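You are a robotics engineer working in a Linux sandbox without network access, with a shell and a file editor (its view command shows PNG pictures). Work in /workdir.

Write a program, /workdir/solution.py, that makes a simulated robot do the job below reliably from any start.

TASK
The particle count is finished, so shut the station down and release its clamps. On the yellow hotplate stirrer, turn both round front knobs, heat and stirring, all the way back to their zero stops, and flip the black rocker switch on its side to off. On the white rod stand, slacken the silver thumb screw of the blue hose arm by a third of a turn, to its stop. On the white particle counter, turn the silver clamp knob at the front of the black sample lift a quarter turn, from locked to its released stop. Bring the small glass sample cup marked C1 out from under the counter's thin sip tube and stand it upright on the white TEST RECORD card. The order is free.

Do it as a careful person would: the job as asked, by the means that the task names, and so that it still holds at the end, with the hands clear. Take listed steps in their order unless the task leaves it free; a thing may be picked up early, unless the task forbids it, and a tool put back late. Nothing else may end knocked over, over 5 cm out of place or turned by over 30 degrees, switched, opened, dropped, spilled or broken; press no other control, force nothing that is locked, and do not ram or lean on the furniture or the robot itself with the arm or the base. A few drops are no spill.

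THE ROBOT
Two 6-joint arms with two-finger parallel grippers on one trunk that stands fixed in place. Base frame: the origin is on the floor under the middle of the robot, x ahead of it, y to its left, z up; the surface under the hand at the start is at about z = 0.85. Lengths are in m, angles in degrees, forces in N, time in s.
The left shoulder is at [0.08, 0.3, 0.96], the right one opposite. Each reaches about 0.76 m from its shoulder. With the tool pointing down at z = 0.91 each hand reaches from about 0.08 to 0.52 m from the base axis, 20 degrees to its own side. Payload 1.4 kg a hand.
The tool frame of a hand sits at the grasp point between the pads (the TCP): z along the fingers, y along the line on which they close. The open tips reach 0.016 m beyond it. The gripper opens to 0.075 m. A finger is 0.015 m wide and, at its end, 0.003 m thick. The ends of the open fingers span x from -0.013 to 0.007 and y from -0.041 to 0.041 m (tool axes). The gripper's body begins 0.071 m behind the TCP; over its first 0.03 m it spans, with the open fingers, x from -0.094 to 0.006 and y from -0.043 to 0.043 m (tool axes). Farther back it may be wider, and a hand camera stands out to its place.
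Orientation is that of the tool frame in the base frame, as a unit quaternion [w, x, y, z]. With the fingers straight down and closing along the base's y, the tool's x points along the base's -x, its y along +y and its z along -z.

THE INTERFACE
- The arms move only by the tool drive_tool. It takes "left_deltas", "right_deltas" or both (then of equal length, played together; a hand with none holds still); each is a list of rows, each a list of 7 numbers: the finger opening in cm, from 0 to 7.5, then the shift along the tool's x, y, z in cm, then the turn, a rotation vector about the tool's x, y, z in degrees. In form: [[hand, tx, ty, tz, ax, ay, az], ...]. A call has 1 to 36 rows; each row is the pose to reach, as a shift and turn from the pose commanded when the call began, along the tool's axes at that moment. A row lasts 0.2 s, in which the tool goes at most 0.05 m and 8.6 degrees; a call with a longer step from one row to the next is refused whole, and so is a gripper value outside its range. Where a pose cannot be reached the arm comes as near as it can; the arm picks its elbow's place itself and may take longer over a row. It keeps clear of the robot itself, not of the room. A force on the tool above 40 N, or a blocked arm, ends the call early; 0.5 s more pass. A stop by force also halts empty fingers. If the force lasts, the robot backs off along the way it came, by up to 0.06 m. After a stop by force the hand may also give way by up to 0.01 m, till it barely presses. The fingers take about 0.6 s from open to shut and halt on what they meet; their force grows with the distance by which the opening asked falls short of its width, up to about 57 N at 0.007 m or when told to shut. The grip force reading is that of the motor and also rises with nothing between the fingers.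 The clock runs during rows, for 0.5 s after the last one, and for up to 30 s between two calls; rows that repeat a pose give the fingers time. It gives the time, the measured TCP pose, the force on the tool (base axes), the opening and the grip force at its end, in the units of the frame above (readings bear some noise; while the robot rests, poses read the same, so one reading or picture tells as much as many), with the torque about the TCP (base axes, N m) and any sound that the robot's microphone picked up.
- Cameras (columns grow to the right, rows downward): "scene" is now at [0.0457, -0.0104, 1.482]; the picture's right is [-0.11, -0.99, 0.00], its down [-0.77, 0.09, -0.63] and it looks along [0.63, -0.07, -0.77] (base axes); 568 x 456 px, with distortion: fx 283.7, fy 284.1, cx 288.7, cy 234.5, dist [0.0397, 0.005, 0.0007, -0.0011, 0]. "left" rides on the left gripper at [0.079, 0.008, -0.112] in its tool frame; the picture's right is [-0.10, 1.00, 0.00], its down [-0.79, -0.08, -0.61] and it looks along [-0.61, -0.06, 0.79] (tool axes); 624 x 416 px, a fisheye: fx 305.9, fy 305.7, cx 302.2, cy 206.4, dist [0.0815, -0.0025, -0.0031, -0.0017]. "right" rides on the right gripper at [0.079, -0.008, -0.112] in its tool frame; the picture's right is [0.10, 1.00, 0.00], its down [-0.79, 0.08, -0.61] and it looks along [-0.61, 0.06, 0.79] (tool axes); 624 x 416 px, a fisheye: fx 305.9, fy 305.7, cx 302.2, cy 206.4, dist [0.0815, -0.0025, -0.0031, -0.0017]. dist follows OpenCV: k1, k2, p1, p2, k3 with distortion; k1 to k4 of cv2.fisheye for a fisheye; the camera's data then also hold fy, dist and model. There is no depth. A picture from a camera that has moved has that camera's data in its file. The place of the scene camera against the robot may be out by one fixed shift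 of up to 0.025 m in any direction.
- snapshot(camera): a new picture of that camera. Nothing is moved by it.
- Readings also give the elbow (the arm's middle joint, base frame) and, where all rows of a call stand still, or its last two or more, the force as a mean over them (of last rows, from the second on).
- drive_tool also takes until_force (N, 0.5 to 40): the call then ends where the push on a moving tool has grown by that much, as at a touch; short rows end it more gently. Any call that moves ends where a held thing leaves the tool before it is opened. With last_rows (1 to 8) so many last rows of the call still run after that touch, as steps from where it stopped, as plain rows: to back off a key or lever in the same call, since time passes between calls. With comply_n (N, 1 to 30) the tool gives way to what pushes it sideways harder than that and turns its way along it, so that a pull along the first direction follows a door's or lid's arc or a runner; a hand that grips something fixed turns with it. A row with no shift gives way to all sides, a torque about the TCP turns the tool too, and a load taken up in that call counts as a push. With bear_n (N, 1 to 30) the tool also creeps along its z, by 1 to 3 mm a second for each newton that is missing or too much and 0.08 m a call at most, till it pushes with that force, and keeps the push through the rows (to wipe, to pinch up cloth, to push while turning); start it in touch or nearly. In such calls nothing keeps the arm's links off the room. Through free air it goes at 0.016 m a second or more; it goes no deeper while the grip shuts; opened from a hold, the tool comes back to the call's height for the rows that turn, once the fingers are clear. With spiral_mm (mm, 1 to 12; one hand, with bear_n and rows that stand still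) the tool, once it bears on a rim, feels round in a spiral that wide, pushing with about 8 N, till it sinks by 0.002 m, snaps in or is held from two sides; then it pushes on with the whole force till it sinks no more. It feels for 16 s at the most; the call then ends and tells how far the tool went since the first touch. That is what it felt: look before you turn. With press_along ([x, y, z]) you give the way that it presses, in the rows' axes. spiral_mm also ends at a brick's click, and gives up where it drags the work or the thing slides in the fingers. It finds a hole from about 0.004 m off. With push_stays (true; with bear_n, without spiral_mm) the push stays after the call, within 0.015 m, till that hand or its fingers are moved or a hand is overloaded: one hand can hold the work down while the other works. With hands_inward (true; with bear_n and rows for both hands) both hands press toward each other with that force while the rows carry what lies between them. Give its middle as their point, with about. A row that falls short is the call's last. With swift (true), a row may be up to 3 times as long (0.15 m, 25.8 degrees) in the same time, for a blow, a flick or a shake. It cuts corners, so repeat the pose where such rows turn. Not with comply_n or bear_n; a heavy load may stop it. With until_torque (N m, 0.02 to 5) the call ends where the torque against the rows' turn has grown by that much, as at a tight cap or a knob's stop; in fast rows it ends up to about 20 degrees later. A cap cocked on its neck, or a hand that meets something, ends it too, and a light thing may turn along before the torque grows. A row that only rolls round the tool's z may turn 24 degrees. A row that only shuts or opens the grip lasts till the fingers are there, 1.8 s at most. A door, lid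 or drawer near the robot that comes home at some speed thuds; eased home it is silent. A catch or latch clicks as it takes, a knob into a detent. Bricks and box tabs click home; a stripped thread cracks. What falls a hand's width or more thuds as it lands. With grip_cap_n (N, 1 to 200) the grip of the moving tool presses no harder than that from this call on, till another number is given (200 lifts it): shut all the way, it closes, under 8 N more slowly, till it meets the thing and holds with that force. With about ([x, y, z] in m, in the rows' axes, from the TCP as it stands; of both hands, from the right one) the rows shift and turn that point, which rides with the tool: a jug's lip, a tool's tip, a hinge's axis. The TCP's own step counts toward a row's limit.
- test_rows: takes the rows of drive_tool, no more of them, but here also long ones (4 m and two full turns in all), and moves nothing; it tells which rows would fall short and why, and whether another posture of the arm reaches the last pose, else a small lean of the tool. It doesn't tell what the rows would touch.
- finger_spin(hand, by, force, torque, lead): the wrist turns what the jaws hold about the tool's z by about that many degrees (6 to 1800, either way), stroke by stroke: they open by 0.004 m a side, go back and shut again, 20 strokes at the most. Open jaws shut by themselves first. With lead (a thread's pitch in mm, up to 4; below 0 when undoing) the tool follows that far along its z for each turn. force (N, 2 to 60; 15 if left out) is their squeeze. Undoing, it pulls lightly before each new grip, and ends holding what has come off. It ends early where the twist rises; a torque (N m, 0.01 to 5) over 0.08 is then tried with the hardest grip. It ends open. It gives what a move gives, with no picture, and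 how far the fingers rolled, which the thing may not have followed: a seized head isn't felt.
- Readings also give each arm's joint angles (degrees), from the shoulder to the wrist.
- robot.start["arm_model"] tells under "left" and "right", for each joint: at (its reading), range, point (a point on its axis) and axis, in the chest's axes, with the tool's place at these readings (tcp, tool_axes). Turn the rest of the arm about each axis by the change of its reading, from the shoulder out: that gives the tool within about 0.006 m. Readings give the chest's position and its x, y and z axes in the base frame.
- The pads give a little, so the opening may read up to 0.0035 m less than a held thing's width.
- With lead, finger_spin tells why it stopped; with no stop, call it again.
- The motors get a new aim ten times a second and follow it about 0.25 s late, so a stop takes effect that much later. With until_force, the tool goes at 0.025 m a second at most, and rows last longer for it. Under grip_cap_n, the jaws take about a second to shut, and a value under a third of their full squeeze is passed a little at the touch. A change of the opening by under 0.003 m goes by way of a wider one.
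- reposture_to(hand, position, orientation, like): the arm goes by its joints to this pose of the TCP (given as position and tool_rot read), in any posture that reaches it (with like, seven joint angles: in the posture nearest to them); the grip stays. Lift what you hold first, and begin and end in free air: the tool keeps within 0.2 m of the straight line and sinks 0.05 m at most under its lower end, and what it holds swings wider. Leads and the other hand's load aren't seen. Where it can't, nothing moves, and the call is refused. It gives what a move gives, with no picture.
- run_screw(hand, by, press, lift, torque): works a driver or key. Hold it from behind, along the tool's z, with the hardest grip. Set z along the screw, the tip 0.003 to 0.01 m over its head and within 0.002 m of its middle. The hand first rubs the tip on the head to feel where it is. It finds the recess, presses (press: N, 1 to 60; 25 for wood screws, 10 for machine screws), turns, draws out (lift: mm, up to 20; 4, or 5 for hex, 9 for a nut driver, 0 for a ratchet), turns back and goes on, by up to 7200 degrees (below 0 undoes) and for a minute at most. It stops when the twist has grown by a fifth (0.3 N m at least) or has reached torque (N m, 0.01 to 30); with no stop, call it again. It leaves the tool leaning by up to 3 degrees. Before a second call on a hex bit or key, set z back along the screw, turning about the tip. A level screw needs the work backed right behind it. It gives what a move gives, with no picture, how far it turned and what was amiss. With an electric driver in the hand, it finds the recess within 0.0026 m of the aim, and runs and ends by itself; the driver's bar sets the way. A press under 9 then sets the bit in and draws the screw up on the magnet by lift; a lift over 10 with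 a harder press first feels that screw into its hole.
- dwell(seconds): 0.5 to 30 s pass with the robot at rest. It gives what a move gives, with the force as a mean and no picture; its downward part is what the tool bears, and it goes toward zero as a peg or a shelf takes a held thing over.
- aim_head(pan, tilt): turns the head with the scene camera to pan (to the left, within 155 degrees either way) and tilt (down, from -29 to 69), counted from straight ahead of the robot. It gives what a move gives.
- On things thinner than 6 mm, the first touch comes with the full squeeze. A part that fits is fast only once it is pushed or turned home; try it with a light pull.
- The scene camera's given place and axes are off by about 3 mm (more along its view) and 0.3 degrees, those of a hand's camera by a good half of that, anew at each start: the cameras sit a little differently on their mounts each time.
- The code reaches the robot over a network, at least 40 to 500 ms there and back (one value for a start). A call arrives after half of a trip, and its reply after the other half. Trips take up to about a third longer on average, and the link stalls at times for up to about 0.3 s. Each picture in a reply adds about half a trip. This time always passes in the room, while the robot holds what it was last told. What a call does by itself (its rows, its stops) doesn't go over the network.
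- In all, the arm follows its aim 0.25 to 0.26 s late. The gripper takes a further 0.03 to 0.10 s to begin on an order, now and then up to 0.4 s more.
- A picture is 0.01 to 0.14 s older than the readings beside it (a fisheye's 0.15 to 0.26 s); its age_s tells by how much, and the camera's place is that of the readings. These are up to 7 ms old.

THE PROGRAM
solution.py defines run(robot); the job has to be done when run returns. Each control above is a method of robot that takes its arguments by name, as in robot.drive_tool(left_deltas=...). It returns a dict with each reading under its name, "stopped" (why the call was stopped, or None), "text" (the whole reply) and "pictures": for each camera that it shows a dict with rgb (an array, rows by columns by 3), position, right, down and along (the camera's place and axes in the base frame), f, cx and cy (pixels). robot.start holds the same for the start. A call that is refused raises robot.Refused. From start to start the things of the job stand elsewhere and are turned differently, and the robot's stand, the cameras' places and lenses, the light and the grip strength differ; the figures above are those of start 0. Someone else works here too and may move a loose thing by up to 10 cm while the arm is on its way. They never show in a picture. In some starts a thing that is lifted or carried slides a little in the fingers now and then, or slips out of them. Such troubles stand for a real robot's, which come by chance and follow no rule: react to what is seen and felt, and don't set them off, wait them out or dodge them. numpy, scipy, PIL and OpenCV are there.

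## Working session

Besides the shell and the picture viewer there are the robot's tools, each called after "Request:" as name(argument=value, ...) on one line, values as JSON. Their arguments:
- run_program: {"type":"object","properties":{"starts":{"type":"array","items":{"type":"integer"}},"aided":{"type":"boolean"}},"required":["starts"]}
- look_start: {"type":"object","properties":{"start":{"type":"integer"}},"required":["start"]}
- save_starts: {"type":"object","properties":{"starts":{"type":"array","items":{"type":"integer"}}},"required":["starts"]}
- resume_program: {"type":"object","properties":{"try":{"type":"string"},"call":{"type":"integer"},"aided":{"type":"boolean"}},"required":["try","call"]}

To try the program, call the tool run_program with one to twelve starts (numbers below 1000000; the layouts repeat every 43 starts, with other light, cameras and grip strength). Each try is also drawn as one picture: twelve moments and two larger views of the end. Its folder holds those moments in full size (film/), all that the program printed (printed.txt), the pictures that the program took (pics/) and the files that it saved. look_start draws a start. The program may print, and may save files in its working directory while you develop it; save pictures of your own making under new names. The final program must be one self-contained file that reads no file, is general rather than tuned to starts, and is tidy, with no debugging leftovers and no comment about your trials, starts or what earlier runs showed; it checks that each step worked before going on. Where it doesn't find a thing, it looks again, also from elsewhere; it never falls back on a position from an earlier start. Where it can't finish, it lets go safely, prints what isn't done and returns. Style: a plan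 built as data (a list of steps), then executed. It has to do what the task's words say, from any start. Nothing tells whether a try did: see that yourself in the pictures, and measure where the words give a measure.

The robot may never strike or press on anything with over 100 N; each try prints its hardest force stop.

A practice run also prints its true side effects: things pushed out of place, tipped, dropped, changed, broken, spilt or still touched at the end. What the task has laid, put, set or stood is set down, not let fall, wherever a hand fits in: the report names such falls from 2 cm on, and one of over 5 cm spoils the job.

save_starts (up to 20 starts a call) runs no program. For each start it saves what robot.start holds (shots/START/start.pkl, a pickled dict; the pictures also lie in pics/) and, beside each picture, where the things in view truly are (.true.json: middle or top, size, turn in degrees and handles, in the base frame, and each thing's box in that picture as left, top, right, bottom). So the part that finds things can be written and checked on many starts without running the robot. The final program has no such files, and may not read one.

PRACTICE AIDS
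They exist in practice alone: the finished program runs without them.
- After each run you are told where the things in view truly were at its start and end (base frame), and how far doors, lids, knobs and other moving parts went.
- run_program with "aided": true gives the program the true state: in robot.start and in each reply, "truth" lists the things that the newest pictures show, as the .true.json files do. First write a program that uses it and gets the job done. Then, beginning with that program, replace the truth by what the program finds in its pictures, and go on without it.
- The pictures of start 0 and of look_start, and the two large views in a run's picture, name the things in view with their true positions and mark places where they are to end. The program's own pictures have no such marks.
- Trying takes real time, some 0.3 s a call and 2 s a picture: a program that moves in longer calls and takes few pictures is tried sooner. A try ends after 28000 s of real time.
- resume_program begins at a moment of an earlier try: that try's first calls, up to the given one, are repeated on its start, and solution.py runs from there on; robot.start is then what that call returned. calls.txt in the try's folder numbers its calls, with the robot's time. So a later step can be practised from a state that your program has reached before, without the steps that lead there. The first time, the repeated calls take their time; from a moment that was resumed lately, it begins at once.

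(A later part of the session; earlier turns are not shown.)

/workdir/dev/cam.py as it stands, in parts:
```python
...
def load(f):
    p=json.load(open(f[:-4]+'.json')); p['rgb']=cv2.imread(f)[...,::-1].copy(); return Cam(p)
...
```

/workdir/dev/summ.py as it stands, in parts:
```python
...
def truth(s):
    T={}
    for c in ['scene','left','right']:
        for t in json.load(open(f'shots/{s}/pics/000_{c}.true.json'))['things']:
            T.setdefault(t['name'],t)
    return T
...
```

```bash
cd /workdir && cat dev/lib0.py dev/cam.py dev/feas.py dev/summ.py dev/mont.py
```

```text
import numpy as np, cv2, pickle
from scipy.spatial.transform import Rotation as Rot

def rot(axis, deg):
    a=np.asarray(axis,float); return Rot.from_rotvec(a/np.linalg.norm(a)*np.radians(deg)).as_matrix()
def pose(R,p):
    T=np.eye(4); T[:3,:3]=R; T[:3,3]=p; return T
def inv(T):
    return pose(T[:3,:3].T,-T[:3,:3].T@T[:3,3])
def unit(v):
    v=np.asarray(v,float); return v/np.linalg.norm(v)
def rv(R): return np.degrees(Rot.from_matrix(R).as_rotvec())
def readpose(r,side):
    w,x,y,z=r[side+'_tool_rot']; return pose(Rot.from_quat([x,y,z,w]).as_matrix(),r[side+'_position'])
X,Y,Z=np.eye(3)
L1,L2,L3,L4,OFF,BEND=0.264,0.2522,0.074,0.1657,0.044,13.76
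LO=np.array([-148,-88,2,-88,-88,-118.]);HI=np.array([148,118,175,88,88,118.])
def base(side): return np.array([0.06,0.3 if side=='left' else -0.3,0.96])
def fk(side,q,pts=False):
    R1=rot(Z,q[0]); s=base(side)+R1@[0.02,0,0]
    e=s+R1@rot(Y,q[1])@Z*L1
    w4=e+R1@rot(Y,q[1]+q[2]-BEND)@Z*L2
    R4=R1@rot(Y,q[1]+q[2]+q[3])
    w=w4+R4@Z*L3
    R=R4@rot(X,q[4])@rot(Z,q[5])
    T=pose(R,w+R@[OFF,0,L4])
    return (T,[s,e,w4,w]) if pts else T
def ik(side,T):
    R=T[:3,:3]; w=T[:3,3]-R@[OFF,0,L4]-base(side)
    q1=np.degrees(np.arctan2(w[1],w[0])); R1=rot(Z,q1); Rl=R1.T@R; z=Rl[:,2]
    q5=np.degrees(np.arcsin(-z[1])); p=np.degrees(np.arctan2(z[0],z[2]))
    if p<-60: p+=360
    M=(rot(Y,p)@rot(X,q5)).T@Rl; q6=np.degrees(np.arctan2(M[1,0],M[0,0]))
    r=np.hypot(w[0],w[1])-0.02-L3*np.sin(np.radians(p)); h=w[2]-L3*np.cos(np.radians(p))
    d=np.hypot(r,h)
    if d>L1+L2: return None
    b=np.degrees(np.arccos((d*d-L1*L1-L2*L2)/(2*L1*L2)))
    q2=np.degrees(np.arctan2(r,h)-np.arccos((d*d+L1*L1-L2*L2)/(2*L1*d)))
    q3=b+BEND
    return np.array([q1,q2,q3,p-q2-q3,q5,q6])
def okq(q,m=2): return q is not None and (q>LO+m).all() and (q<HI-m).all()
def readq(r,side):
    j=np.array(r[side+'_joint angles'])[[0,1,3,4,5,6]]; j[4]-=90
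    if side=='left': j[[0,4,5]]*=-1
    return j
def aim(pitch,yaw,roll):
    "pitch down from level, yaw to the left, roll about tool z"
    return rot(Z,yaw)@rot(Y,90+pitch)@rot(Z,roll)
CAMP={'left':np.array([0.079,0.008,-0.112]),'right':np.array([0.079,-0.008,-0.112])}
CAMA={'left':unit([-0.61,-0.06,0.79]),'right':unit([-0.61,0.06,0.79])}
def viewpose(side,target,dist,R,up=0):
    a=rot(Y,up)@CAMA[side]
    return pose(R,np.asarray(target)-R@(CAMP[side]+a*dist))
class Bot:
    def __init__(s,robot):
        s.r=robot; s.last=robot.start; s.cmd={k:readpose(robot.start,k) for k in('left','right')}; s.grip={'left':7.5,'right':7.5}; s.log=[]
    def rows(s,side,Ts,grip=None,**kw):
        if grip is not None: s.grip[side]=grip
        for i in range(0,len(Ts),36):
            I=inv(s.cmd[side]); rows=[]
            for T in Ts[i:i+36]:
                D=I@T; rows.append([s.grip[side]]+[float(x) for x in D[:3,3]*100]+[float(x) for x in rv(D[:3,:3])])
            s.last=s.r.drive_tool(**{side+'_deltas':rows},**kw); s.cmd[side]=Ts[i:i+36][-1]
            s.log.append((side,s.cmd[side],{k:v for k,v in s.last.items() if k!='pictures'}))
            if s.last['stopped']: print('STOPPED',s.last['stopped']); print(s.last['text']); break
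        return s.last
    def line(s,side,T,step=0.03,ang=6,hold=1,**kw):
        A=s.cmd[side]; v=rv(A[:3,:3].T@T[:3,:3]); n=int(max(np.linalg.norm(T[:3,3]-A[:3,3])/step,np.linalg.norm(v)/ang))+1
        Ts=[pose(A[:3,:3]@Rot.from_rotvec(np.radians(v)*t).as_matrix(),A[:3,3]*(1-t)+T[:3,3]*t) for t in np.arange(1,n+1)/n]
        return s.rows(side,Ts+[T]*hold,**kw)
    def joint(s,side,T,hold=1,**kw):
        a=ik(side,s.cmd[side]); b=ik(side,T); n=1
        while True:
            Ts=[fk(side,a+(b-a)*t) for t in np.arange(0,n+1)/n]
            if all(np.linalg.norm(p[:3,3]-q[:3,3])<0.04 and np.linalg.norm(rv(p[:3,:3].T@q[:3,:3]))<8 for p,q in zip(Ts,Ts[1:])): break
            n+=1
        return s.rows(side,Ts[1:]+[T]*hold,**kw)
    def report(s,side,tag=''):
        M=readpose(s.last,side); C=s.cmd[side]
        print(tag,'t=%.1f'%s.last['time'],side,'dp',np.round((M[:3,3]-C[:3,3])*1000,1),'dR',np.round(rv(M[:3,:3]@C[:3,:3].T),1),'dq',np.round(readq(s.last,side)-ik(side,C),2),'F',s.last[side+'_wrist_force'],'M',s.last[side+'_ft_torque'],'op',s.last[side+'_opening'],s.last[side+'_grasp_force'])
import numpy as np, cv2, json, sys
sys.path.insert(0,'/workdir/dev')
from lib0 import *
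np.set_printoptions(precision=4,suppress=True,linewidth=170)
class Cam:
    def __init__(s,p,T=None):
        s.p=p; s.rgb=p.get('rgb'); s.f=np.array([p['f'],p['fy']]); s.c=np.array([p['cx'],p['cy']]); s.d=np.array(p['dist'],float); s.fish=p['model']=='fisheye'
        R=np.c_[p['right'],p['down'],p['along']]; u,_,v=np.linalg.svd(R)
        s.T=pose(u@v,p['position']) if T is None else T
        s.K=np.array([[s.f[0],0,s.c[0]],[0,s.f[1],s.c[1]],[0,0,1]])
    def proj(s,P,T=None):
        T=s.T if T is None else T
        v=(np.asarray(P,float)-T[:3,3])@T[:3,:3]
        if s.fish:
            r=np.hypot(v[...,0],v[...,1])+1e-12; t=np.arctan2(r,v[...,2]); t2=np.minimum(t,1.5)**2
            k=t*(1+t2*(s.d[0]+t2*(s.d[1]+t2*(s.d[2]+t2*s.d[3]))))/r
            return v[...,:2]*k[...,None]*s.f+s.c
        x=v[...,0]/v[...,2];y=v[...,1]/v[...,2];r2=x*x+y*y;k=1+r2*(s.d[0]+r2*(s.d[1]+r2*s.d[4]))
        return np.stack([x*k+2*s.d[2]*x*y+s.d[3]*(r2+2*x*x),y*k+s.d[2]*(r2+2*y*y)+2*s.d[3]*x*y],-1)*s.f+s.c
    def ray(s,uv,T=None):
        T=s.T if T is None else T
        uv=np.asarray(uv,float); a=uv.reshape(-1,1,2)
        n=(cv2.fisheye.undistortPoints(a,s.K,s.d) if s.fish else cv2.undistortPoints(a,s.K,s.d)).reshape(-1,2)
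        v=np.c_[n,np.ones(len(n))]; v/=np.linalg.norm(v,axis=1)[:,None]
        return (v@T[:3,:3].T).reshape(uv.shape[:-1]+(3,))
def load(f):
    p=json.load(open(f[:-4]+'.json')); p['rgb']=cv2.imread(f)[...,::-1].copy(); return Cam(p)
def zoom(c,u,v,r,k,pts=None,grid=10):
    "crop about (u,v), with pixel grid ticks"
    u0,v0=int(u-r),int(v-r)
    M=np.array([[k,0,-k*u0+(k-1)/2],[0,k,-k*v0+(k-1)/2]],float)
    im=cv2.warpAffine(c.rgb[...,::-1].copy(),M,(int(2*r*k),int(2*r*k)),flags=cv2.INTER_CUBIC)
    if grid:
      for g in range(-(-u0//grid)*grid,u0+2*r,grid):
        x=int(M[0,0]*g+M[0,2]); cv2.line(im,(x,0),(x,6),(0,0,255),1); cv2.putText(im,str(g),(x-10,16),0,0.33,(0,0,255),1)
      for g in range(-(-v0//grid)*grid,v0+2*r,grid):
        y=int(M[1,1]*g+M[1,2]); cv2.line(im,(0,y),(6,y),(0,0,255),1); cv2.putText(im,str(g),(8,y+4),0,0.33,(0,0,255),1)
    if pts is not None:
        for p in np.reshape(pts,(-1,2)):
            if np.isfinite(p).all() and abs(p).max()<2000: cv2.circle(im,tuple(np.round((M[:,:2]@p+M[:,2])*4).astype(int)),4,(0,0,255),-1,cv2.LINE_AA,2)
    return im
def tile(ims,cols,out):
    h=max(i.shape[0] for i in ims);w=max(i.shape[1] for i in ims); rows=(len(ims)+cols-1)//cols
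    M=np.zeros((rows*h,cols*w,3),np.uint8)
    for k,i in enumerate(ims): M[k//cols*h:k//cols*h+i.shape[0],k%cols*w:k%cols*w+i.shape[1]]=i
    cv2.imwrite(out,M)
def crop(c,u0,v0,u1,v1,k,pts=None,grid=20,gamma=1.0,lines=True,col=None):
    M=np.array([[k,0,-k*u0+(k-1)/2],[0,k,-k*v0+(k-1)/2]],float)
    src=(255*(c.rgb[...,::-1]/255.)**gamma).astype(np.uint8)
    im=cv2.warpAffine(src,M,(int((u1-u0)*k),int((v1-v0)*k)),flags=cv2.INTER_CUBIC)
    if grid:
      gx=range(-(-u0//grid)*grid,u1,grid); gy=range(-(-v0//grid)*grid,v1,grid)
      for g in gx:
        x=int(M[0,0]*g+M[0,2]); cv2.putText(im,str(g),(x-10,11),0,0.36,(0,0,255),1)
        if lines:
          for h in gy:
            y=int(M[1,1]*h+M[1,2]); cv2.drawMarker(im,(x,y),(255,0,0),cv2.MARKER_CROSS,5,1)
      for g in gy:
        y=int(M[1,1]*g+M[1,2]); cv2.putText(im,str(g),(1,y+4),0,0.36,(0,0,255),1)
    if pts is not None:
        for i,p in enumerate(np.reshape(pts,(-1,2))):
            if np.isfinite(p).all() and abs(p).max()<2000: cv2.circle(im,tuple(np.round((M[:,:2]@p+M[:,2])*4).astype(int)),5,(0,0,255) if col is None else tuple(int(x) for x in col[i]),-1,cv2.LINE_AA,2)
    return im
import sys; sys.path.insert(0,'dev')
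exec(open('src/a_geom.py').read()); exec(open('src/b_arm.py').read())
from summ import truth
np.set_printoptions(precision=3,suppress=True,linewidth=170)
H=shift(-0.117,0.157,0)@turn(Z,2.7); PANEL=shift(0,0,0.043)@turn(Y,-27.3)
sol=[box('bench',(-0.315,0.5),(-2,2),(-0.05,0)),box('head',(-0.1,0.3),(-0.425,-0.19),(0.282,0.445)),box('body',(0.03,0.3),(-0.425,-0.19),(0,0.3)),box('body',(-0.045,0.1),(-0.425,-0.3),(0,0.3)),
box('kbd',(-0.23,-0.05),(-0.95,-0.49),(0,0.037)),box('mon',(0.0,0.2),(-1.1,-0.58),(0,0.45)),post('col',-0.085,-0.386,(0,0.3),0.018),box('plat',(-0.118,-0.064),(-0.356,-0.246),(0,0.024),0.015),post('tube',-0.09,-0.287,(0.067,0.13),0.003),box('tube',(-0.09,-0.08),(-0.33,-0.287),(0.12,0.3),0.003),
post('rod',0.012,-0.02,(0,0.72),0.0065),box('base',(-0.0375,0.2075),(-0.115,0.035),(0,0.024)),post('beaker',0.056,0.174,(0.1,0.26),0.055),box('hose',(0.005,0.03),(0.015,0.16),(0.23,0.35))]
sol+=[s.placed(H) for s in[box('panel',(-0.032,0.07),(-0.102,0.102),(-0.02,0),0,PANEL),box('hp',(0.055,0.33),(-0.102,0.102),(0,0.07)),box('top',(0.1,0.3),(-0.093,0.093),(0,0.1))]]
def clear(side,T,op,S):
    q=solve_joints(side,T); c,r=arm_balls(side,q,op)
    return np.min([(s.distance(c)-r).min(1) for s in S],0),q
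def runs(ok,q6):
    best=(0,0); n=len(ok)
    for i in range(n):
        k=0
        while k<n and ok[(i+k)%n]: k+=1
        if k>best[0]: best=(k,i)
    return best
th=np.arange(-180,180,5.)
def rotary(St,K,dia,extra,leans,cz=0.007):
    S=[s.placed(St) for s in sol+extra]; out=[]
    for side in SIDES:
        o=[]
        for ph in leans:
            T=St@K@turn(Z,th)@turn(Y,ph)@shift(0,0,-cz)
            c,q=clear(side,T,dia,S); c2,q2=clear(side,drawn_back(T,0.04),dia+0.02,S); c3,_=clear(side,T,dia+0.016,S)
            ok=(c>0)&(c2>0)&(c3>0)&(joint_room(q)>3)&(joint_room(q2)>0)
            k,i=runs(ok,q[:,5])
            if k>1: o.append('%d:%d@%d'%(ph,(k-1)*5,th[i]))
        out.append(side[0].upper()+' '+' '.join(o))
    return ' | '.join(out)
if __name__=='__main__':
  seen=set()
  for s in range(43):
    T=truth(s); a=T['arm thumb screw']['axis']; yaw=np.degrees(np.arctan2(-a[1],-a[0])); o=T['arm thumb screw']['pivot'][:2]
    if tuple(o) in seen: continue
    seen.add(tuple(o)); St=on_bench(*o,yaw); print('==',s,o,round(yaw))
    W=sys.argv[1]
    if 'h' in W: print('  heat ',rotary(St,H@PANEL@shift(0,0.042,0.012)@turn(Y,180),0.034,[post('k',0,-0.042,(0,0.018),0.017,H@PANEL)],[0,-15,-30,15,30]))
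    if 'k' in W: print('  stir ',rotary(St,H@PANEL@shift(0,-0.042,0.012)@turn(Y,180),0.034,[post('k',0,0.042,(0,0.018),0.017,H@PANEL)],[0,-15,-30,15,30]))
    if 's' in W:
      for z in(0.302,0.234): print('  screw',rotary(St,shift(-0.015,0,z)@aim(0),0.024,[box('boss',(0,0.024),(-0.033,0.015),(z-0.012,z+0.017))],[0,-15,-30,15,30]))
    if 'c' in W: print('  clamp',rotary(St,shift(-0.129,-0.386,0.052)@aim(0),0.038,[],[0,15,30,45,-15,-30,-45]))
import json,pickle,glob,sys
import numpy as np
def truth(s):
    T={}
    for c in ['scene','left','right']:
        for t in json.load(open(f'shots/{s}/pics/000_{c}.true.json'))['things']:
            T.setdefault(t['name'],t)
    return T
if __name__=='__main__':
  for s in list(range(33,45))+[51,72]:
    d=pickle.load(open(f'shots/{s}/start.pkl','rb'))
    T=truth(s)
    a=T['arm thumb screw']['axis']; yaw=np.degrees(np.arctan2(-a[1],-a[0]))
    o=np.array(T['arm thumb screw']['pivot'][:2]); c,sn=np.cos(np.radians(yaw)),np.sin(np.radians(yaw))
    R=np.array([[c,-sn],[sn,c]])
    f=lambda n:(np.round(R.T@(np.array(T[n]['centre'][:2])-o),3) if n in T else None)
    print(s,'yaw %.0f'%yaw,o,'heat',f('heat knob'),T['heat knob']['now'],T['stirring knob']['now'],'cup',f('sample cup'),'card',f('test record card'),T.get('test record card',{}).get('yaw'),'lift',f('sample lift'),np.round(d['left_position'],2),np.round(d['right_position'],2))
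import sys,cv2,numpy as np
def mont(files,out,cols=3,scale=1.0,crop=None):
    ims=[]
    for f in files:
        im=cv2.imread(f)
        if crop: im=im[crop[1]:crop[3],crop[0]:crop[2]]
        im=cv2.resize(im,None,fx=scale,fy=scale,interpolation=cv2.INTER_CUBIC)
        cv2.putText(im,f[-32:],(3,12),0,0.4,(0,0,255),1)
        ims.append(im)
    h=max(i.shape[0] for i in ims);w=max(i.shape[1] for i in ims)
    rows=(len(ims)+cols-1)//cols
    M=np.zeros((rows*h,cols*w,3),np.uint8)
    for k,i in enumerate(ims):
        M[k//cols*h:k//cols*h+i.shape[0],k%cols*w:k%cols*w+i.shape[1]]=i
    cv2.imwrite(out,M)
if __name__=='__main__':
    a=sys.argv
    crop=None
    if ',' in a[4]: crop=[int(x) for x in a[4].split(',')]; files=a[5:]
    else: files=a[4:]
    mont(files,a[1],int(a[2]),float(a[3]),crop)
```

View /workdir/start0/pics/000_scene.png

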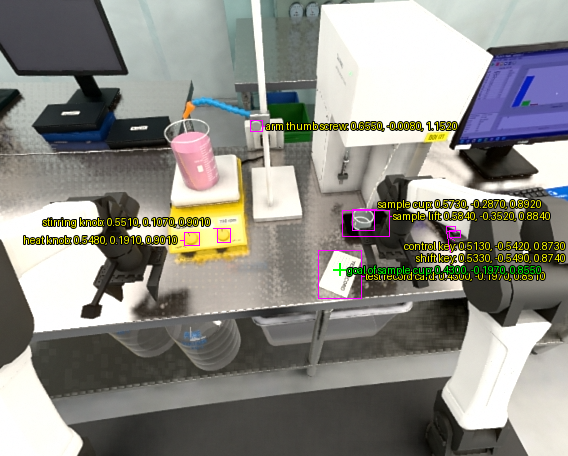

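```bash
cd /workdir && python -c "
import json
for t in json.load(open('shots/0/pics/000_scene.true.json'))['things']: print(t)
"; cat dev/e3.py; tail -30 runs/007_start4/printed.txt; ls runs/007_start4
```

```text
{'name': 'heat knob', 'centre': [0.548, 0.191, 0.901], 'handles': [[0.547, 0.191, 0.902]], 'moves': 'turns', 'axis': [0.46, 0.02, -0.89], 'pivot': [0.551, 0.192, 0.893], 'now': 120.0, 'shut_open': [0.0, 270.0], 'box': [184, 232, 199, 245]}
{'name': 'stirring knob', 'centre': [0.551, 0.107, 0.901], 'handles': [[0.551, 0.107, 0.902]], 'moves': 'turns', 'axis': [0.46, 0.02, -0.89], 'pivot': [0.555, 0.108, 0.893], 'now': 135.0, 'shut_open': [0.0, 270.0], 'box': [217, 228, 230, 242]}
{'name': 'arm thumb screw', 'centre': [0.655, -0.008, 1.152], 'handles': [[0.654, -0.008, 1.152]], 'moves': 'turns', 'axis': [-1.0, 0.0, 0.0], 'pivot': [0.67, -0.008, 1.152], 'now': 0.0, 'shut_open': [0.0, 120.0], 'box': [250, 120, 262, 131]}
{'name': 'sample cup', 'centre': [0.573, -0.287, 0.892], 'size': [0.057, 0.056, 0.036], 'yaw': -170.0, 'tilt': 0, 'foot_top_z': [0.874, 0.91], 'box': [352, 209, 374, 230]}
{'name': 'test record card', 'centre': [0.43, -0.197, 0.851], 'size': [0.127, 0.076, 0.002], 'yaw': 148.0, 'tilt': 0, 'foot_top_z': [0.85, 0.852], 'box': [318, 250, 361, 298]}
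{'name': 'sample lift', 'centre': [0.584, -0.352, 0.884], 'handles': [[0.593, -0.394, 0.908]], 'moves': 'slides', 'axis': [0.0, 0.0, 1.0], 'now': -0.0, 'shut_open': [0.0, 0.035], 'box': [342, 210, 389, 236]}
{'name': 'control key', 'centre': [0.513, -0.542, 0.873], 'handles': [[0.513, -0.542, 0.875]], 'moves': 'slides', 'axis': [0.1, 0.01, -0.99], 'now': -0.0, 'shut_open': [0.0, 0.003], 'box': [449, 230, 460, 237]}
{'name': 'shift key', 'centre': [0.533, -0.549, 0.874], 'handles': [[0.533, -0.549, 0.877]], 'moves': 'slides', 'axis': [0.1, 0.01, -0.99], 'now': -0.0, 'shut_open': [0.0, 0.003], 'box': [446, 226, 455, 231]}
{'name': 'caps lock key', 'centre': [0.551, -0.541, 0.876], 'handles': [[0.551, -0.541, 0.879]], 'moves': 'slides', 'axis': [0.1, 0.01, -0.99], 'now': -0.0, 'shut_open': [0.0, 0.003]}
{'name': 'function key', 'centre': [0.516, -0.563, 0.873], 'handles': [[0.515, -0.563, 0.875]], 'moves': 'slides', 'axis': [0.1, 0.01, -0.99], 'now': -0.0, 'shut_open': [0.0, 0.003]}
{'name': 'tab key', 'centre': [0.57, -0.537, 0.878], 'handles': [[0.569, -0.537, 0.881]], 'moves': 'slides', 'axis': [0.1, 0.01, -0.99], 'now': -0.0, 'shut_open': [0.0, 0.003]}
{'name': 'grave key', 'centre': [0.588, -0.53, 0.88], 'handles': [[0.587, -0.53, 0.883]], 'moves': 'slides', 'axis': [0.1, 0.01, -0.99], 'now': -0.0, 'shut_open': [0.0, 0.003]}
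{'name': 'system key', 'centre': [0.518, -0.582, 0.873], 'handles': [[0.518, -0.582, 0.875]], 'moves': 'slides', 'axis': [0.1, 0.01, -0.99], 'now': -0.0, 'shut_open': [0.0, 0.003]}
{'name': 'escape key', 'centre': [0.605, -0.527, 0.882], 'handles': [[0.605, -0.527, 0.885]], 'moves': 'slides', 'axis': [0.1, 0.01, -0.99], 'now': -0.0, 'shut_open': [0.0, 0.003]}
{'name': 'letter a key', 'centre': [0.554, -0.567, 0.876], 'handles': [[0.554, -0.567, 0.879]], 'moves': 'slides', 'axis': [0.1, 0.01, -0.99], 'now': -0.0, 'shut_open': [0.0, 0.003]}
{'name': 'letter z key', 'centre': [0.537, -0.579, 0.874], 'handles': [[0.537, -0.579, 0.877]], 'moves': 'slides', 'axis': [0.1, 0.01, -0.99], 'now': -0.0, 'shut_open': [0.0, 0.003]}
O=np.array([0.62,0.092,0])
def tru(b,n):
    return [t for t in b.last['truth'] if t['name']==n]
def now(robot,side,n):
    r=robot.snapshot(camera=side); return [(t.get('now'),t['centre']) for t in r['truth'] if t['name']==n]
def settle(b,side,T,n=2):
    b.line(side,T,step=0.015,hold=2)
    for i in range(n):
        M=readpose(b.last,side); C=b.cmd[side].copy(); C[:3,3]+=(T[:3,3]-M[:3,3])*0.8
        b.rows(side,[C,C]); print('   settle',np.round((readpose(b.last,side)[:3,3]-T[:3,3])*1000,1))
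def about(p,a,deg): R=rot(a,deg); return pose(R,p-R@p)
def back(T,d): M=T.copy(); M[:3,3]-=d*T[:3,2]; return M
def turn(b,robot,side,name,T,p,a,total,op):
    b.joint(side,back(T,0.08),grip=op); b.line(side,back(T,0.03),hold=2); robot.snapshot(camera=side); settle(b,side,T); robot.snapshot(camera=side)
    C=b.cmd[side]; b.rows(side,[C]*4,grip=0,grip_cap_n=20); b.report(side,name+' grip')
    for k in range(0,total,20):
        b.rows(side,[about(p,a,-(k+j))@C for j in(5,10,15,20)]); b.report(side,'%d'%(k+20)); print('      ',now(robot,side,name),[l for l in b.last['text'].split('\n') if 'sound' in l or 'hear' in l])
    C=b.cmd[side]; b.rows(side,[C]*3,grip=op); b.line(side,back(C,0.08),hold=2); print(now(robot,side,name))
def run(robot):
    b=Bot(robot)
    home={}
    for side in('left','right'):
        T=b.cmd[side].copy(); T[2,3]+=0.1; r=b.line(side,T); home[side]=T
    ax=unit([0.46,0.022,-0.89])
    p=O+[-0.119,0.2,0.893]; turn(b,robot,'left','heat knob',pose(aim(62.7,2.7,70),p-ax*0.02),p,ax,140,5.5)
    p=O+[0,0,1.152]; b.joint('left',pose(aim(20,0,0),[0.42,0.2,1.13])); turn(b,robot,'left','arm thumb screw',pose(aim(0,0,70),p-X*0.021),p,X,140,4.5)
    b.joint('left',pose(aim(20,0,0),[0.42,0.25,1.13]))
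    p=O+[-0.129,-0.386,0.902]; turn(b,robot,'right','lift clamp knob',about(p,X,70)@pose(aim(20,0,0),p-X*0.008),p,X,0,5.8) if 0 else None
    # the switch
    H=pose(rot(Z,2.7),[0.503,0.249,0.85]); f=lambda *p:H[:3,:3]@p+H[:3,3]
    R=aim(40,-25,0)
    b.joint('left',pose(R,f(0.06,0.17,0.13)),grip=0)
    for x in(0.133,0.121):
        tip=lambda *p:pose(R,f(*p)-R[:,2]*0.014)
        b.line('left',tip(x-0.03,0.14,0.07),hold=2); robot.snapshot(camera='left'); settle(b,'left',tip(x,0.12,0.052)); robot.snapshot(camera='left')
        C=b.cmd['left'].copy()
        for k in range(6):
            C[:3,3]-=H[:3,1]*0.004; b.rows('left',[C.copy()]*2); b.report('left','sw%d'%k);  print('      ',now(robot,'left','stirrer power switch'),[l for l in b.last['text'].split('\n') if 'sound' in l or 'hear' in l or 'click' in l])
    b.line('left',pose(R,f(0.06,0.17,0.13)),hold=2); robot.snapshot(camera='left')
    b.joint('left',pose(aim(60,0,0),f(-0.06,0.04,0.12)),hold=2,grip=7.5); robot.snapshot(camera='left')
    b.joint('left',pose(aim(35,-75,0),[0.3,0.09,1.13]))
    b.joint('right',pose(aim(70,20,0),[0.36,-0.2,1.05]))
    for R,g in [(aim(80,20,0),7.5),(aim(80,20,90),7.5),(aim(80,20,-90),0)]:
        b.joint('right',pose(R,[0.34,-0.08,0.97]),grip=g,hold=4)
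        robot.snapshot(camera='left')
    pickle.dump(b.log,open('log.pkl','wb'))
       [(120.0, [0.608, 0.087, 1.123])] []
[(118.3, [0.609, 0.09, 1.084])]
   settle [-1.7  0.4 -0.2]
   settle [0.4 0.1 0.8]
sw0 t=84.8 left dp [-2.3  0.   3. ] dR [ 0.2 -0.1 -0.3] dq [ 0.16 -0.9   0.79  0.08  0.19  0.34] F [-3.9, -0.3, 0.4] M [-0.02, 0.01, -0.04] op 0.0 0.1
       [(13.0, [0.625, 0.361, 0.902])] []
sw1 t=86.5 left dp [-1.6  1.5  3.4] dR [ 0.2 -0.2 -0.1] dq [ 0.22 -0.69  0.39  0.26  0.    0.42] F [-0.3, 0.8, 1.0] M [-0.08, 0.04, -0.08] op 0.0 0.0
       [(12.3, [0.625, 0.361, 0.902])] []
sw2 t=88.1 left dp [-0.3  4.8  3.5] dR [ 0.5 -0.4  0.3] dq [ 0.38 -0.48  0.1   0.12 -0.18  0.5 ] F [2.1, 2.0, 1.3] M [-0.04, 0.11, -0.04] op 0.0 0.1
       [(8.5, [0.625, 0.361, 0.902])] []
sw3 t=89.8 left dp [1.  6.6 2.8] dR [ 0.7 -0.5  0.4] dq [ 0.55 -0.29 -0.07 -0.13 -0.27  0.48] F [3.6, 2.6, 1.5] M [-0.03, 0.09, -0.07] op 0.0 0.0
       [(-1.4, [0.625, 0.361, 0.902])] []
sw4 t=91.4 left dp [1.8 8.6 2.4] dR [ 0.8 -0.7  0.6] dq [ 0.71 -0.1  -0.22 -0.29 -0.45  0.56] F [4.9, 3.6, 1.8] M [-0.06, 0.08, -0.08] op 0.0 0.0
       [(-13.0, [0.626, 0.361, 0.902])] []
sw5 t=93.1 left dp [ 2.6 12.   1.5] dR [ 1.1 -0.9  1. ] dq [ 0.98 -0.02 -0.16 -0.66 -0.72  0.64] F [5.3, 4.0, 0.7] M [-0.05, 0.06, -0.06] op 0.0 0.0
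       [(-13.0, [0.626, 0.361, 0.902])] []
   settle [1.1 0.3 2.3]
   settle [1.7 0.5 2.7]
sw0 t=101.6 left dp [-0.4  1.3  5.7] dR [ 0.3 -0.7 -0.2] dq [ 0.21 -0.76  0.11  0.18  0.15  0.35] F [0.9, 0.0, 2.5] M [-0.05, 0.04, -0.04] op 0.0 0.0
       [(-12.5, [0.626, 0.361, 0.902])] []
sw1 t=103.2 left dp [-0.5  1.2  4.4] dR [ 0.2 -0.4 -0.2] dq [ 0.19 -0.56  0.03  0.25  0.17  0.44] F [2.4, 1.6, 2.2] M [-0.07, 0.05, -0.04] op 0.0 0.1
       [(-12.5, [0.626, 0.361, 0.902])] []
sw2 t=104.8 left dp [0.5 4.4 3.6] dR [ 0.5 -0.5  0.3] dq [ 0.46 -0.36 -0.15  0.21 -0.1   0.44] F [2.0, 2.0, 0.9] M [-0.09, 0.04, -0.05] op 0.0 0.0
       [(-12.5, [0.626, 0.361, 0.902])] []
sw3 t=106.5 left dp [1.4 7.9 2.5] dR [ 0.7 -0.6  0.5] dq [ 0.64 -0.17 -0.2  -0.14 -0.38  0.53] F [3.7, 3.3, 0.5] M [-0.08, 0.06, -0.03] op 0.0 0.1
       [(-12.6, [0.626, 0.361, 0.902])] []
sw4 t=108.2 left dp [ 1.7 11.5  1.7] dR [ 1.2 -0.7  1.2] dq [ 0.91 -0.08 -0.14 -0.5  -0.75  0.52] F [5.0, 3.5, 1.5] M [-0.07, 0.07, -0.08] op 0.0 0.1
       [(-12.6, [0.626, 0.361, 0.902])] []
sw5 t=109.9 left dp [ 1.9 15.   1.5] dR [ 1.4 -0.9  1.4] dq [ 1.09 -0.11 -0.07 -0.77 -1.12  0.71] F [4.1, 3.5, 0.2] M [-0.04, 0.0, -0.01] op 0.0 0.1
       [(-12.6, [0.626, 0.361, 0.902])] []
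calls.txt
film
film.png
log.pkl
pics
printed.txt
solution.py
```

```bash
cd /workdir && time python dev/feas.py c
```

```text
== 0 [0.67, -0.008] 0
  clamp L  | R 15:5@-65 30:130@-65 45:30@-65
== 1 [0.503, -0.727] -45
  clamp L  | R 15:5@-65 30:95@-65 45:30@-65
== 2 [0.62, -0.208] 0
  clamp L  | R 15:5@-65 30:130@-65 45:30@-65
== 3 [0.72, -0.058] 0
  clamp L  | R 15:5@-65 30:130@-65 45:30@-65
== 4 [0.62, 0.092] 0
  clamp L 15:5@-65 30:20@-65 45:15@-65 | R 15:5@-65 30:130@-65 45:30@-65
== 5 [0.77, 0.042] 0
  clamp L  | R 15:5@-65 30:130@-65 45:30@-65
== 7 [0.67, -0.058] 0
  clamp L  | R 15:5@-65 30:130@-65 45:30@-65
== 8 [0.67, -0.358] 0
  clamp L  | R 15:5@-65 30:65@-65 45:30@-65
== 9 [0.72, -0.008] 0
  clamp L  | R 15:5@-65 30:130@-65 45:30@-65
== 10 [0.77, -0.008] 0
  clamp L  | R 15:5@-65 30:130@-65 45:30@-65
== 11 [0.62, -0.008] 0
  clamp L  | R 15:5@60 30:130@-65 45:30@-65
== 13 [0.72, 0.042] 0
  clamp L  | R 15:5@-65 30:130@-65 45:30@-65
== 14 [0.77, -0.058] 0
  clamp L  | R 15:5@-65 30:130@-65 45:30@-65
== 19 [0.72, 0.092] 0
  clamp L  | R 15:5@-65 30:130@-65 45:30@-65
== 24 [0.67, 0.142] 0
  clamp L 15:5@-65 30:30@-65 45:20@-65 | R 15:5@-65 30:130@-65 45:30@-65
== 27 [0.72, -0.108] 0
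  clamp L  | R 15:5@-65 30:130@-65 45:30@-65
== 29 [0.67, 0.242] 0
  clamp L 15:5@-65 30:65@-65 45:30@-65 | R 15:5@-65 30:130@-65 45:30@-65
== 34 [0.77, -0.158] 0
  clamp L  | R 15:5@-65 30:130@-65 45:30@-65
real	0m5.335s
user	0m4.939s
sys	0m0.374s
```

```bash
cd /workdir && python dev/mont.py view/a.png 3 1.0 runs/006_start4/pics/0{48,53,58,63,68}_right.png runs/005_start4/pics/081_right.png; ls runs/005_start4/pics/*.png runs/006_start4/pics/*.png runs/007_start4/pics/*.png | tr '\n' ' '
```

```text
runs/005_start4/pics/000_left.png runs/005_start4/pics/000_right.png runs/005_start4/pics/000_scene.png runs/005_start4/pics/003_scene.png runs/005_start4/pics/006_left.png runs/005_start4/pics/011_left.png runs/005_start4/pics/016_left.png runs/005_start4/pics/021_left.png runs/005_start4/pics/026_left.png runs/005_start4/pics/031_left.png runs/005_start4/pics/036_left.png runs/005_start4/pics/041_left.png runs/005_start4/pics/046_left.png runs/005_start4/pics/051_right.png runs/005_start4/pics/056_right.png runs/005_start4/pics/061_right.png runs/005_start4/pics/066_right.png runs/005_start4/pics/071_right.png runs/005_start4/pics/076_right.png runs/005_start4/pics/081_right.png runs/006_start4/pics/000_left.png runs/006_start4/pics/000_right.png runs/006_start4/pics/000_scene.png runs/006_start4/pics/006_left.png runs/006_start4/pics/011_left.png runs/006_start4/pics/016_left.png runs/006_start4/pics/021_left.png runs/006_start4/pics/026_left.png runs/006_start4/pics/031_left.png runs/006_start4/pics/038_right.png runs/006_start4/pics/043_right.png runs/006_start4/pics/048_right.png runs/006_start4/pics/053_right.png runs/006_start4/pics/058_right.png runs/006_start4/pics/063_right.png runs/006_start4/pics/068_right.png runs/006_start4/pics/076_left.png runs/006_start4/pics/077_scene.png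 runs/006_start4/pics/078_right.png runs/006_start4/pics/080_left.png runs/006_start4/pics/081_scene.png runs/006_start4/pics/082_right.png runs/006_start4/pics/084_left.png runs/006_start4/pics/085_scene.png runs/006_start4/pics/086_right.png runs/006_start4/pics/089_left.png runs/006_start4/pics/090_scene.png runs/006_start4/pics/091_right.png runs/007_start4/pics/000_left.png runs/007_start4/pics/000_right.png runs/007_start4/pics/000_scene.png runs/007_start4/pics/006_left.png runs/007_start4/pics/011_left.png runs/007_start4/pics/015_left.png runs/007_start4/pics/017_left.png runs/007_start4/pics/019_left.png runs/007_start4/pics/022_left.png runs/007_start4/pics/024_left.png runs/007_start4/pics/026_left.png runs/007_start4/pics/029_left.png runs/007_start4/pics/032_left.png runs/007_start4/pics/037_left.png runs/007_start4/pics/042_left.png runs/007_start4/pics/046_left.png runs/007_start4/pics/048_left.png runs/007_start4/pics/051_left.png runs/007_start4/pics/053_left.png runs/007_start4/pics/055_left.png runs/007_start4/pics/058_left.png runs/007_start4/pics/060_left.png runs/007_start4/pics/064_left.png runs/007_start4/pics/069_left.png runs/007_start4/pics/074_left.png runs/007_start4/pics/076_left.png runs/007_start4/pics/078_left.png runs/007_start4/pics/081_left.png runs/007_start4/pics/083_left.png runs/007_start4/pics/085_left.png runs/007_start4/pics/087_left.png runs/007_start4/pics/090_left.png runs/007_start4/pics/095_left.png runs/007_start4/pics/097_left.png runs/007_start4/pics/099_left.png runs/007_start4/pics/102_left.png runs/007_start4/pics/104_left.png runs/007_start4/pics/106_left.png runs/007_start4/pics/108_left.png runs/007_start4/pics/111_left.png runs/007_start4/pics/113_left.png runs/007_start4/pics/118_left.png runs/007_start4/pics/121_left.png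 runs/007_start4/pics/123_left.png 
```

View /workdir/view/a.png

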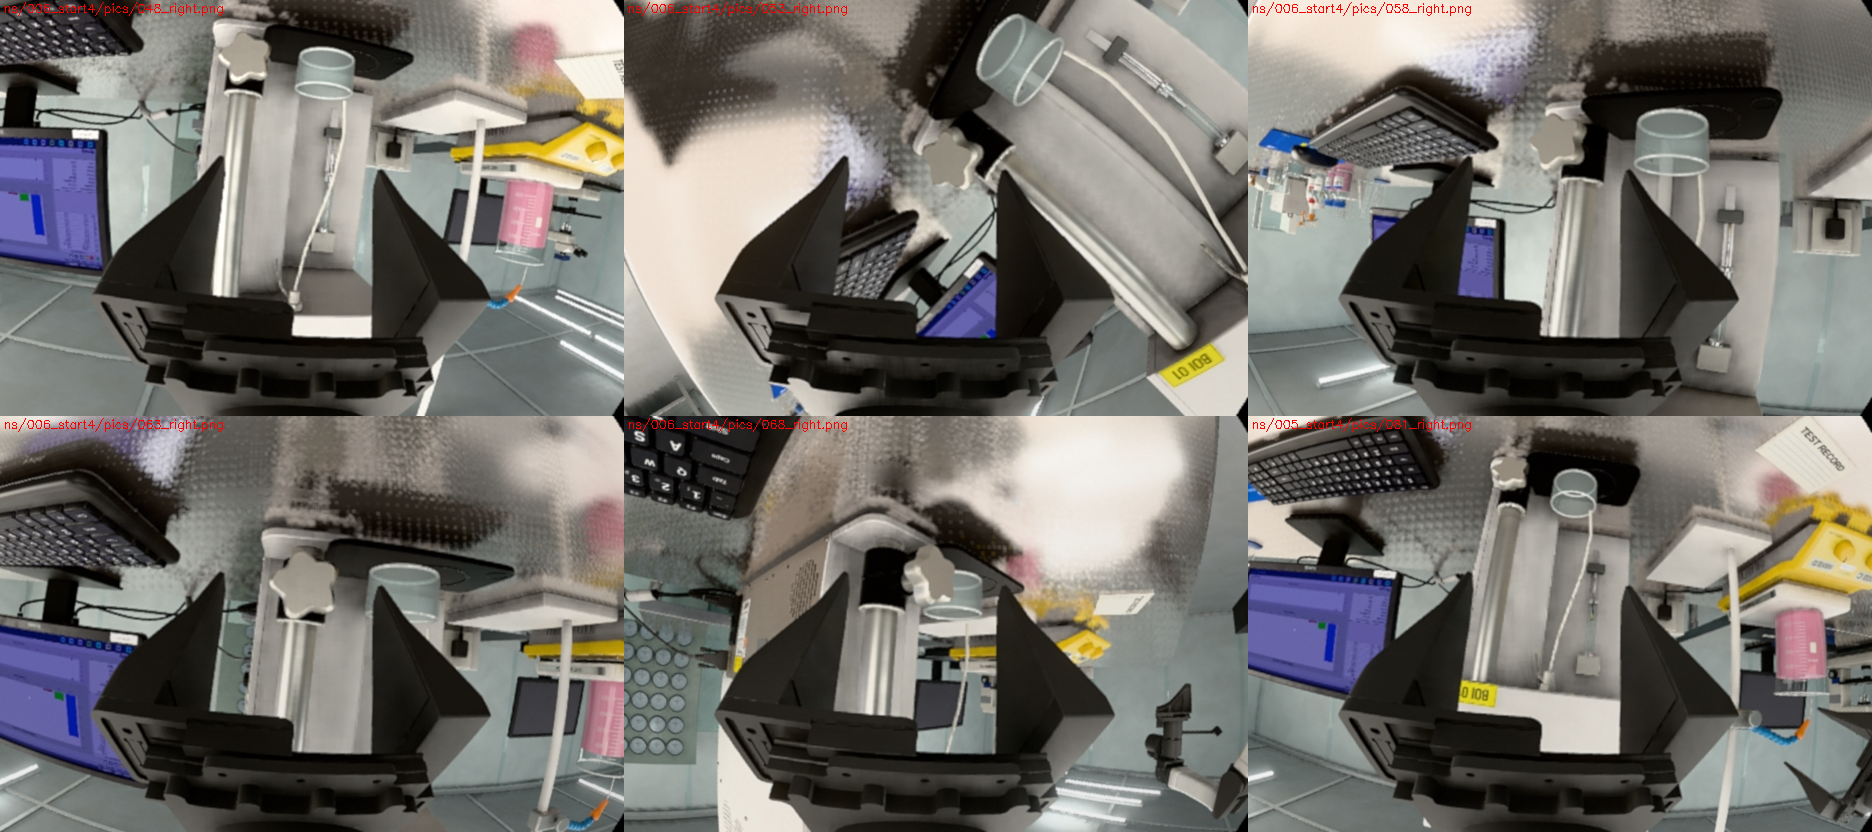

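```bash
cd /workdir && python - <<'E'
import sys; sys.path.insert(0,'dev')
from summ import truth
import numpy as np, pickle
for s in range(43):
    T=truth(s); a=T['arm thumb screw']['axis']; yaw=np.degrees(np.arctan2(-a[1],-a[0])); o=np.array(T['arm thumb screw']['pivot'][:2])
    c,sn=np.cos(np.radians(yaw)),np.sin(np.radians(yaw)); R=np.array([[c,-sn],[sn,c]])
    f=lambda n:(np.round((R.T@(np.array(T[n]['centre'][:2])-o)-[-0.085,-0.386])*1000).astype(int).tolist() if n in T else None)
    d=pickle.load(open(f'shots/{s}/start.pkl','rb'))
    print(s,o.tolist(),'cup',f('sample cup'),'card',f('test record card'),T.get('test record card',{}).get('yaw'),d['head pan, tilt'],np.round(d['left_position'],2).tolist(),np.round(d['right_position'],2).tolist())
E
```

```text
0 [0.67, -0.008] cup [-12, 107] card [-155, 197] 148.0 [-6.5, 50.6] [0.39, 0.3, 0.89] [0.4, -0.3, 0.88]
1 [0.503, -0.727] cup [-26, 81] card [-165, 230] -62.0 [-47.2, 42.4] [0.4, 0.3, 0.89] [0.19, -0.63, 0.88]
2 [0.62, -0.208] cup [-2, 117] card [-170, 347] 150.0 [-17.9, 49.4] [0.4, 0.3, 0.88] [0.4, -0.3, 0.88]
3 [0.72, -0.058] cup [5, 113] card [-97, 261] 145.0 [-14.0, 38.1] [0.4, 0.3, 0.89] [0.4, -0.3, 0.88]
4 [0.62, 0.092] cup [-5, 77] card [-125, 347] 73.0 [3.0, 47.6] [0.27, 0.58, 0.89] [0.31, -0.3, 0.88]
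5 [0.77, 0.042] cup [-23, 93] card [-118, 207] -174.0 [4.4, 36.1] [0.4, 0.3, 0.89] [0.4, -0.3, 0.88]
6 [0.77, 0.042] cup [-18, 114] card [-153, 190] -62.0 [-1.1, 42.7] [0.4, 0.3, 0.88] [0.4, -0.3, 0.88]
7 [0.67, -0.058] cup [13, 108] card [-175, 354] 147.0 [-7.6, 52.1] [0.4, 0.3, 0.89] [0.4, -0.3, 0.88]
8 [0.67, -0.358] cup [5, 124] card [-193, 248] -87.0 [-30.8, 41.0] [0.4, 0.3, 0.88] [0.39, -0.3, 0.88]
9 [0.72, -0.008] cup [4, 83] card [-169, 201] 111.0 [-6.7, 42.9] [0.4, 0.3, 0.89] [0.4, -0.3, 0.88]
10 [0.77, -0.008] cup [-18, 116] card [-152, 422] -44.0 [2.7, 44.4] [0.4, 0.3, 0.88] [0.4, -0.3, 0.88]
11 [0.62, -0.008] cup [13, 123] card [-158, 286] 100.0 [-6.9, 51.5] [0.4, 0.3, 0.89] [0.31, -0.3, 0.88]
12 [0.77, 0.042] cup [-21, 116] card [-104, 213] 15.0 [5.1, 45.1] [0.4, 0.3, 0.89] [0.4, -0.3, 0.88]
13 [0.72, 0.042] cup [-16, 98] card [-135, 212] -62.0 [3.0, 39.1] [0.4, 0.3, 0.88] [0.4, -0.3, 0.88]
14 [0.77, -0.058] cup [-24, 59] card [-144, 312] -110.0 [-4.3, 36.9] [0.4, 0.3, 0.89] [0.4, -0.3, 0.88]
15 [0.67, -0.058] cup [5, 92] card [-133, 218] -41.0 [-4.3, 40.4] [0.4, 0.3, 0.88] [0.4, -0.3, 0.88]
16 [0.72, -0.008] cup [-18, 58] card [-167, 388] 94.0 [-3.6, 50.1] [0.4, 0.3, 0.89] [0.4, -0.3, 0.88]
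17 [0.67, -0.058] cup [4, 103] card [-176, 374] 45.0 [-14.5, 42.8] [0.4, 0.3, 0.88] [0.4, -0.3, 0.88]
18 [0.72, -0.008] cup [1, 122] card [-181, 395] 127.0 [-8.4, 39.1] [0.4, 0.3, 0.89] [0.4, -0.3, 0.88]
19 [0.72, 0.092] cup [-11, 67] card [-96, 152] -108.0 [7.6, 44.7] [0.4, 0.3, 0.88] [0.4, -0.3, 0.88]
20 [0.77, 0.042] cup [10, 111] card [-144, 236] 9.0 [-5.5, 37.7] [0.4, 0.3, 0.89] [0.4, -0.3, 0.88]
21 [0.77, -0.008] cup [-25, 60] card [-96, 262] 37.0 [5.7, 43.7] [0.4, 0.3, 0.88] [0.4, -0.3, 0.88]
22 [0.77, -0.058] cup [-17, 61] card [-151, 175] -143.0 [-1.5, 35.0] [0.39, 0.3, 0.89] [0.39, -0.3, 0.88]
23 [0.67, -0.058] cup [-7, 111] card [-128, 239] 42.0 [-14.0, 40.3] [0.4, 0.3, 0.88] [0.4, -0.3, 0.88]
24 [0.67, 0.142] cup [2, 62] card [-106, 372] 8.0 [8.6, 40.6] [0.25, 0.6, 0.89] [0.4, -0.3, 0.88]
25 [0.77, -0.008] cup [-25, 105] card [-166, 354] -76.0 [-3.0, 45.7] [0.4, 0.3, 0.89] [0.4, -0.3, 0.88]
26 [0.67, -0.058] cup [7, 82] card [-171, 252] -117.0 [-7.5, 38.4] [0.4, 0.3, 0.88] [0.39, -0.3, 0.88]
27 [0.72, -0.108] cup [-16, 123] card [-145, 311] 32.0 [-13.1, 48.9] [0.4, 0.3, 0.89] [0.4, -0.3, 0.88]
28 [0.77, 0.042] cup [-19, 114] card [-185, 244] -91.0 [-0.4, 37.4] [0.4, 0.3, 0.89] [0.4, -0.3, 0.88]
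29 [0.67, 0.242] cup [8, 61] card [-190, 304] 89.0 [14.7, 50.5] [0.21, 0.62, 0.88] [0.4, -0.3, 0.88]
30 [0.67, -0.008] cup [-22, 64] card [-174, 331] -106.0 [-5.9, 47.4] [0.4, 0.3, 0.88] [0.4, -0.3, 0.88]
31 [0.72, -0.008] cup [-29, 60] card [-130, 327] 86.0 [0.2, 49.0] [0.4, 0.3, 0.89] [0.4, -0.3, 0.88]
32 [0.67, -0.058] cup [-17, 115] card [-182, 161] 180.0 [-11.7, 44.0] [0.4, 0.3, 0.89] [0.4, -0.3, 0.88]
33 [0.77, -0.058] cup [-16, 70] card [-103, 341] -179.0 [-4.8, 34.7] [0.4, 0.3, 0.89] [0.4, -0.3, 0.88]
34 [0.77, -0.158] cup [-8, 69] card [-127, 344] -175.0 [-22.3, 37.7] [0.4, 0.3, 0.89] [0.4, -0.3, 0.88]
35 [0.72, 0.092] cup [0, 115] card [-180, 182] -27.0 [-0.3, 48.4] [0.39, 0.3, 0.89] [0.4, -0.3, 0.88]
36 [0.77, 0.042] cup [-22, 93] card [-138, 232] 160.0 [-8.3, 45.0] [0.4, 0.3, 0.89] [0.4, -0.3, 0.88]
37 [0.77, -0.158] cup [-16, 75] card [-119, 172] 81.0 [-12.2, 39.0] [0.4, 0.3, 0.89] [0.39, -0.3, 0.88]
38 [0.67, -0.058] cup [-3, 88] card [-146, 265] 65.0 [-3.3, 44.1] [0.4, 0.3, 0.89] [0.4, -0.3, 0.88]
39 [0.72, -0.008] cup [-3, 107] card [-153, 302] 130.0 [-1.5, 40.7] [0.39, 0.3, 0.89] [0.4, -0.3, 0.88]
40 [0.77, -0.058] cup [-20, 110] card [-114, 366] -13.0 [-10.5, 36.6] [0.4, 0.3, 0.88] [0.4, -0.3, 0.88]
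41 [0.72, -0.008] cup [-16, 112] card [-105, 246] 26.0 [-4.3, 45.1] [0.4, 0.3, 0.88] [0.39, -0.3, 0.88]
42 [0.72, -0.008] cup [-16, 101] card [-191, 403] -84.0 [-4.0, 50.8] [0.4, 0.3, 0.89] [0.4, -0.3, 0.88]
```

```bash
cd /workdir && python dev/mont.py view/a.png 3 1.0 runs/006_start4/pics/0{76,80,84,89}_left.png runs/006_start4/pics/0{77,85}_scene.png
```

```text
(no output)
```

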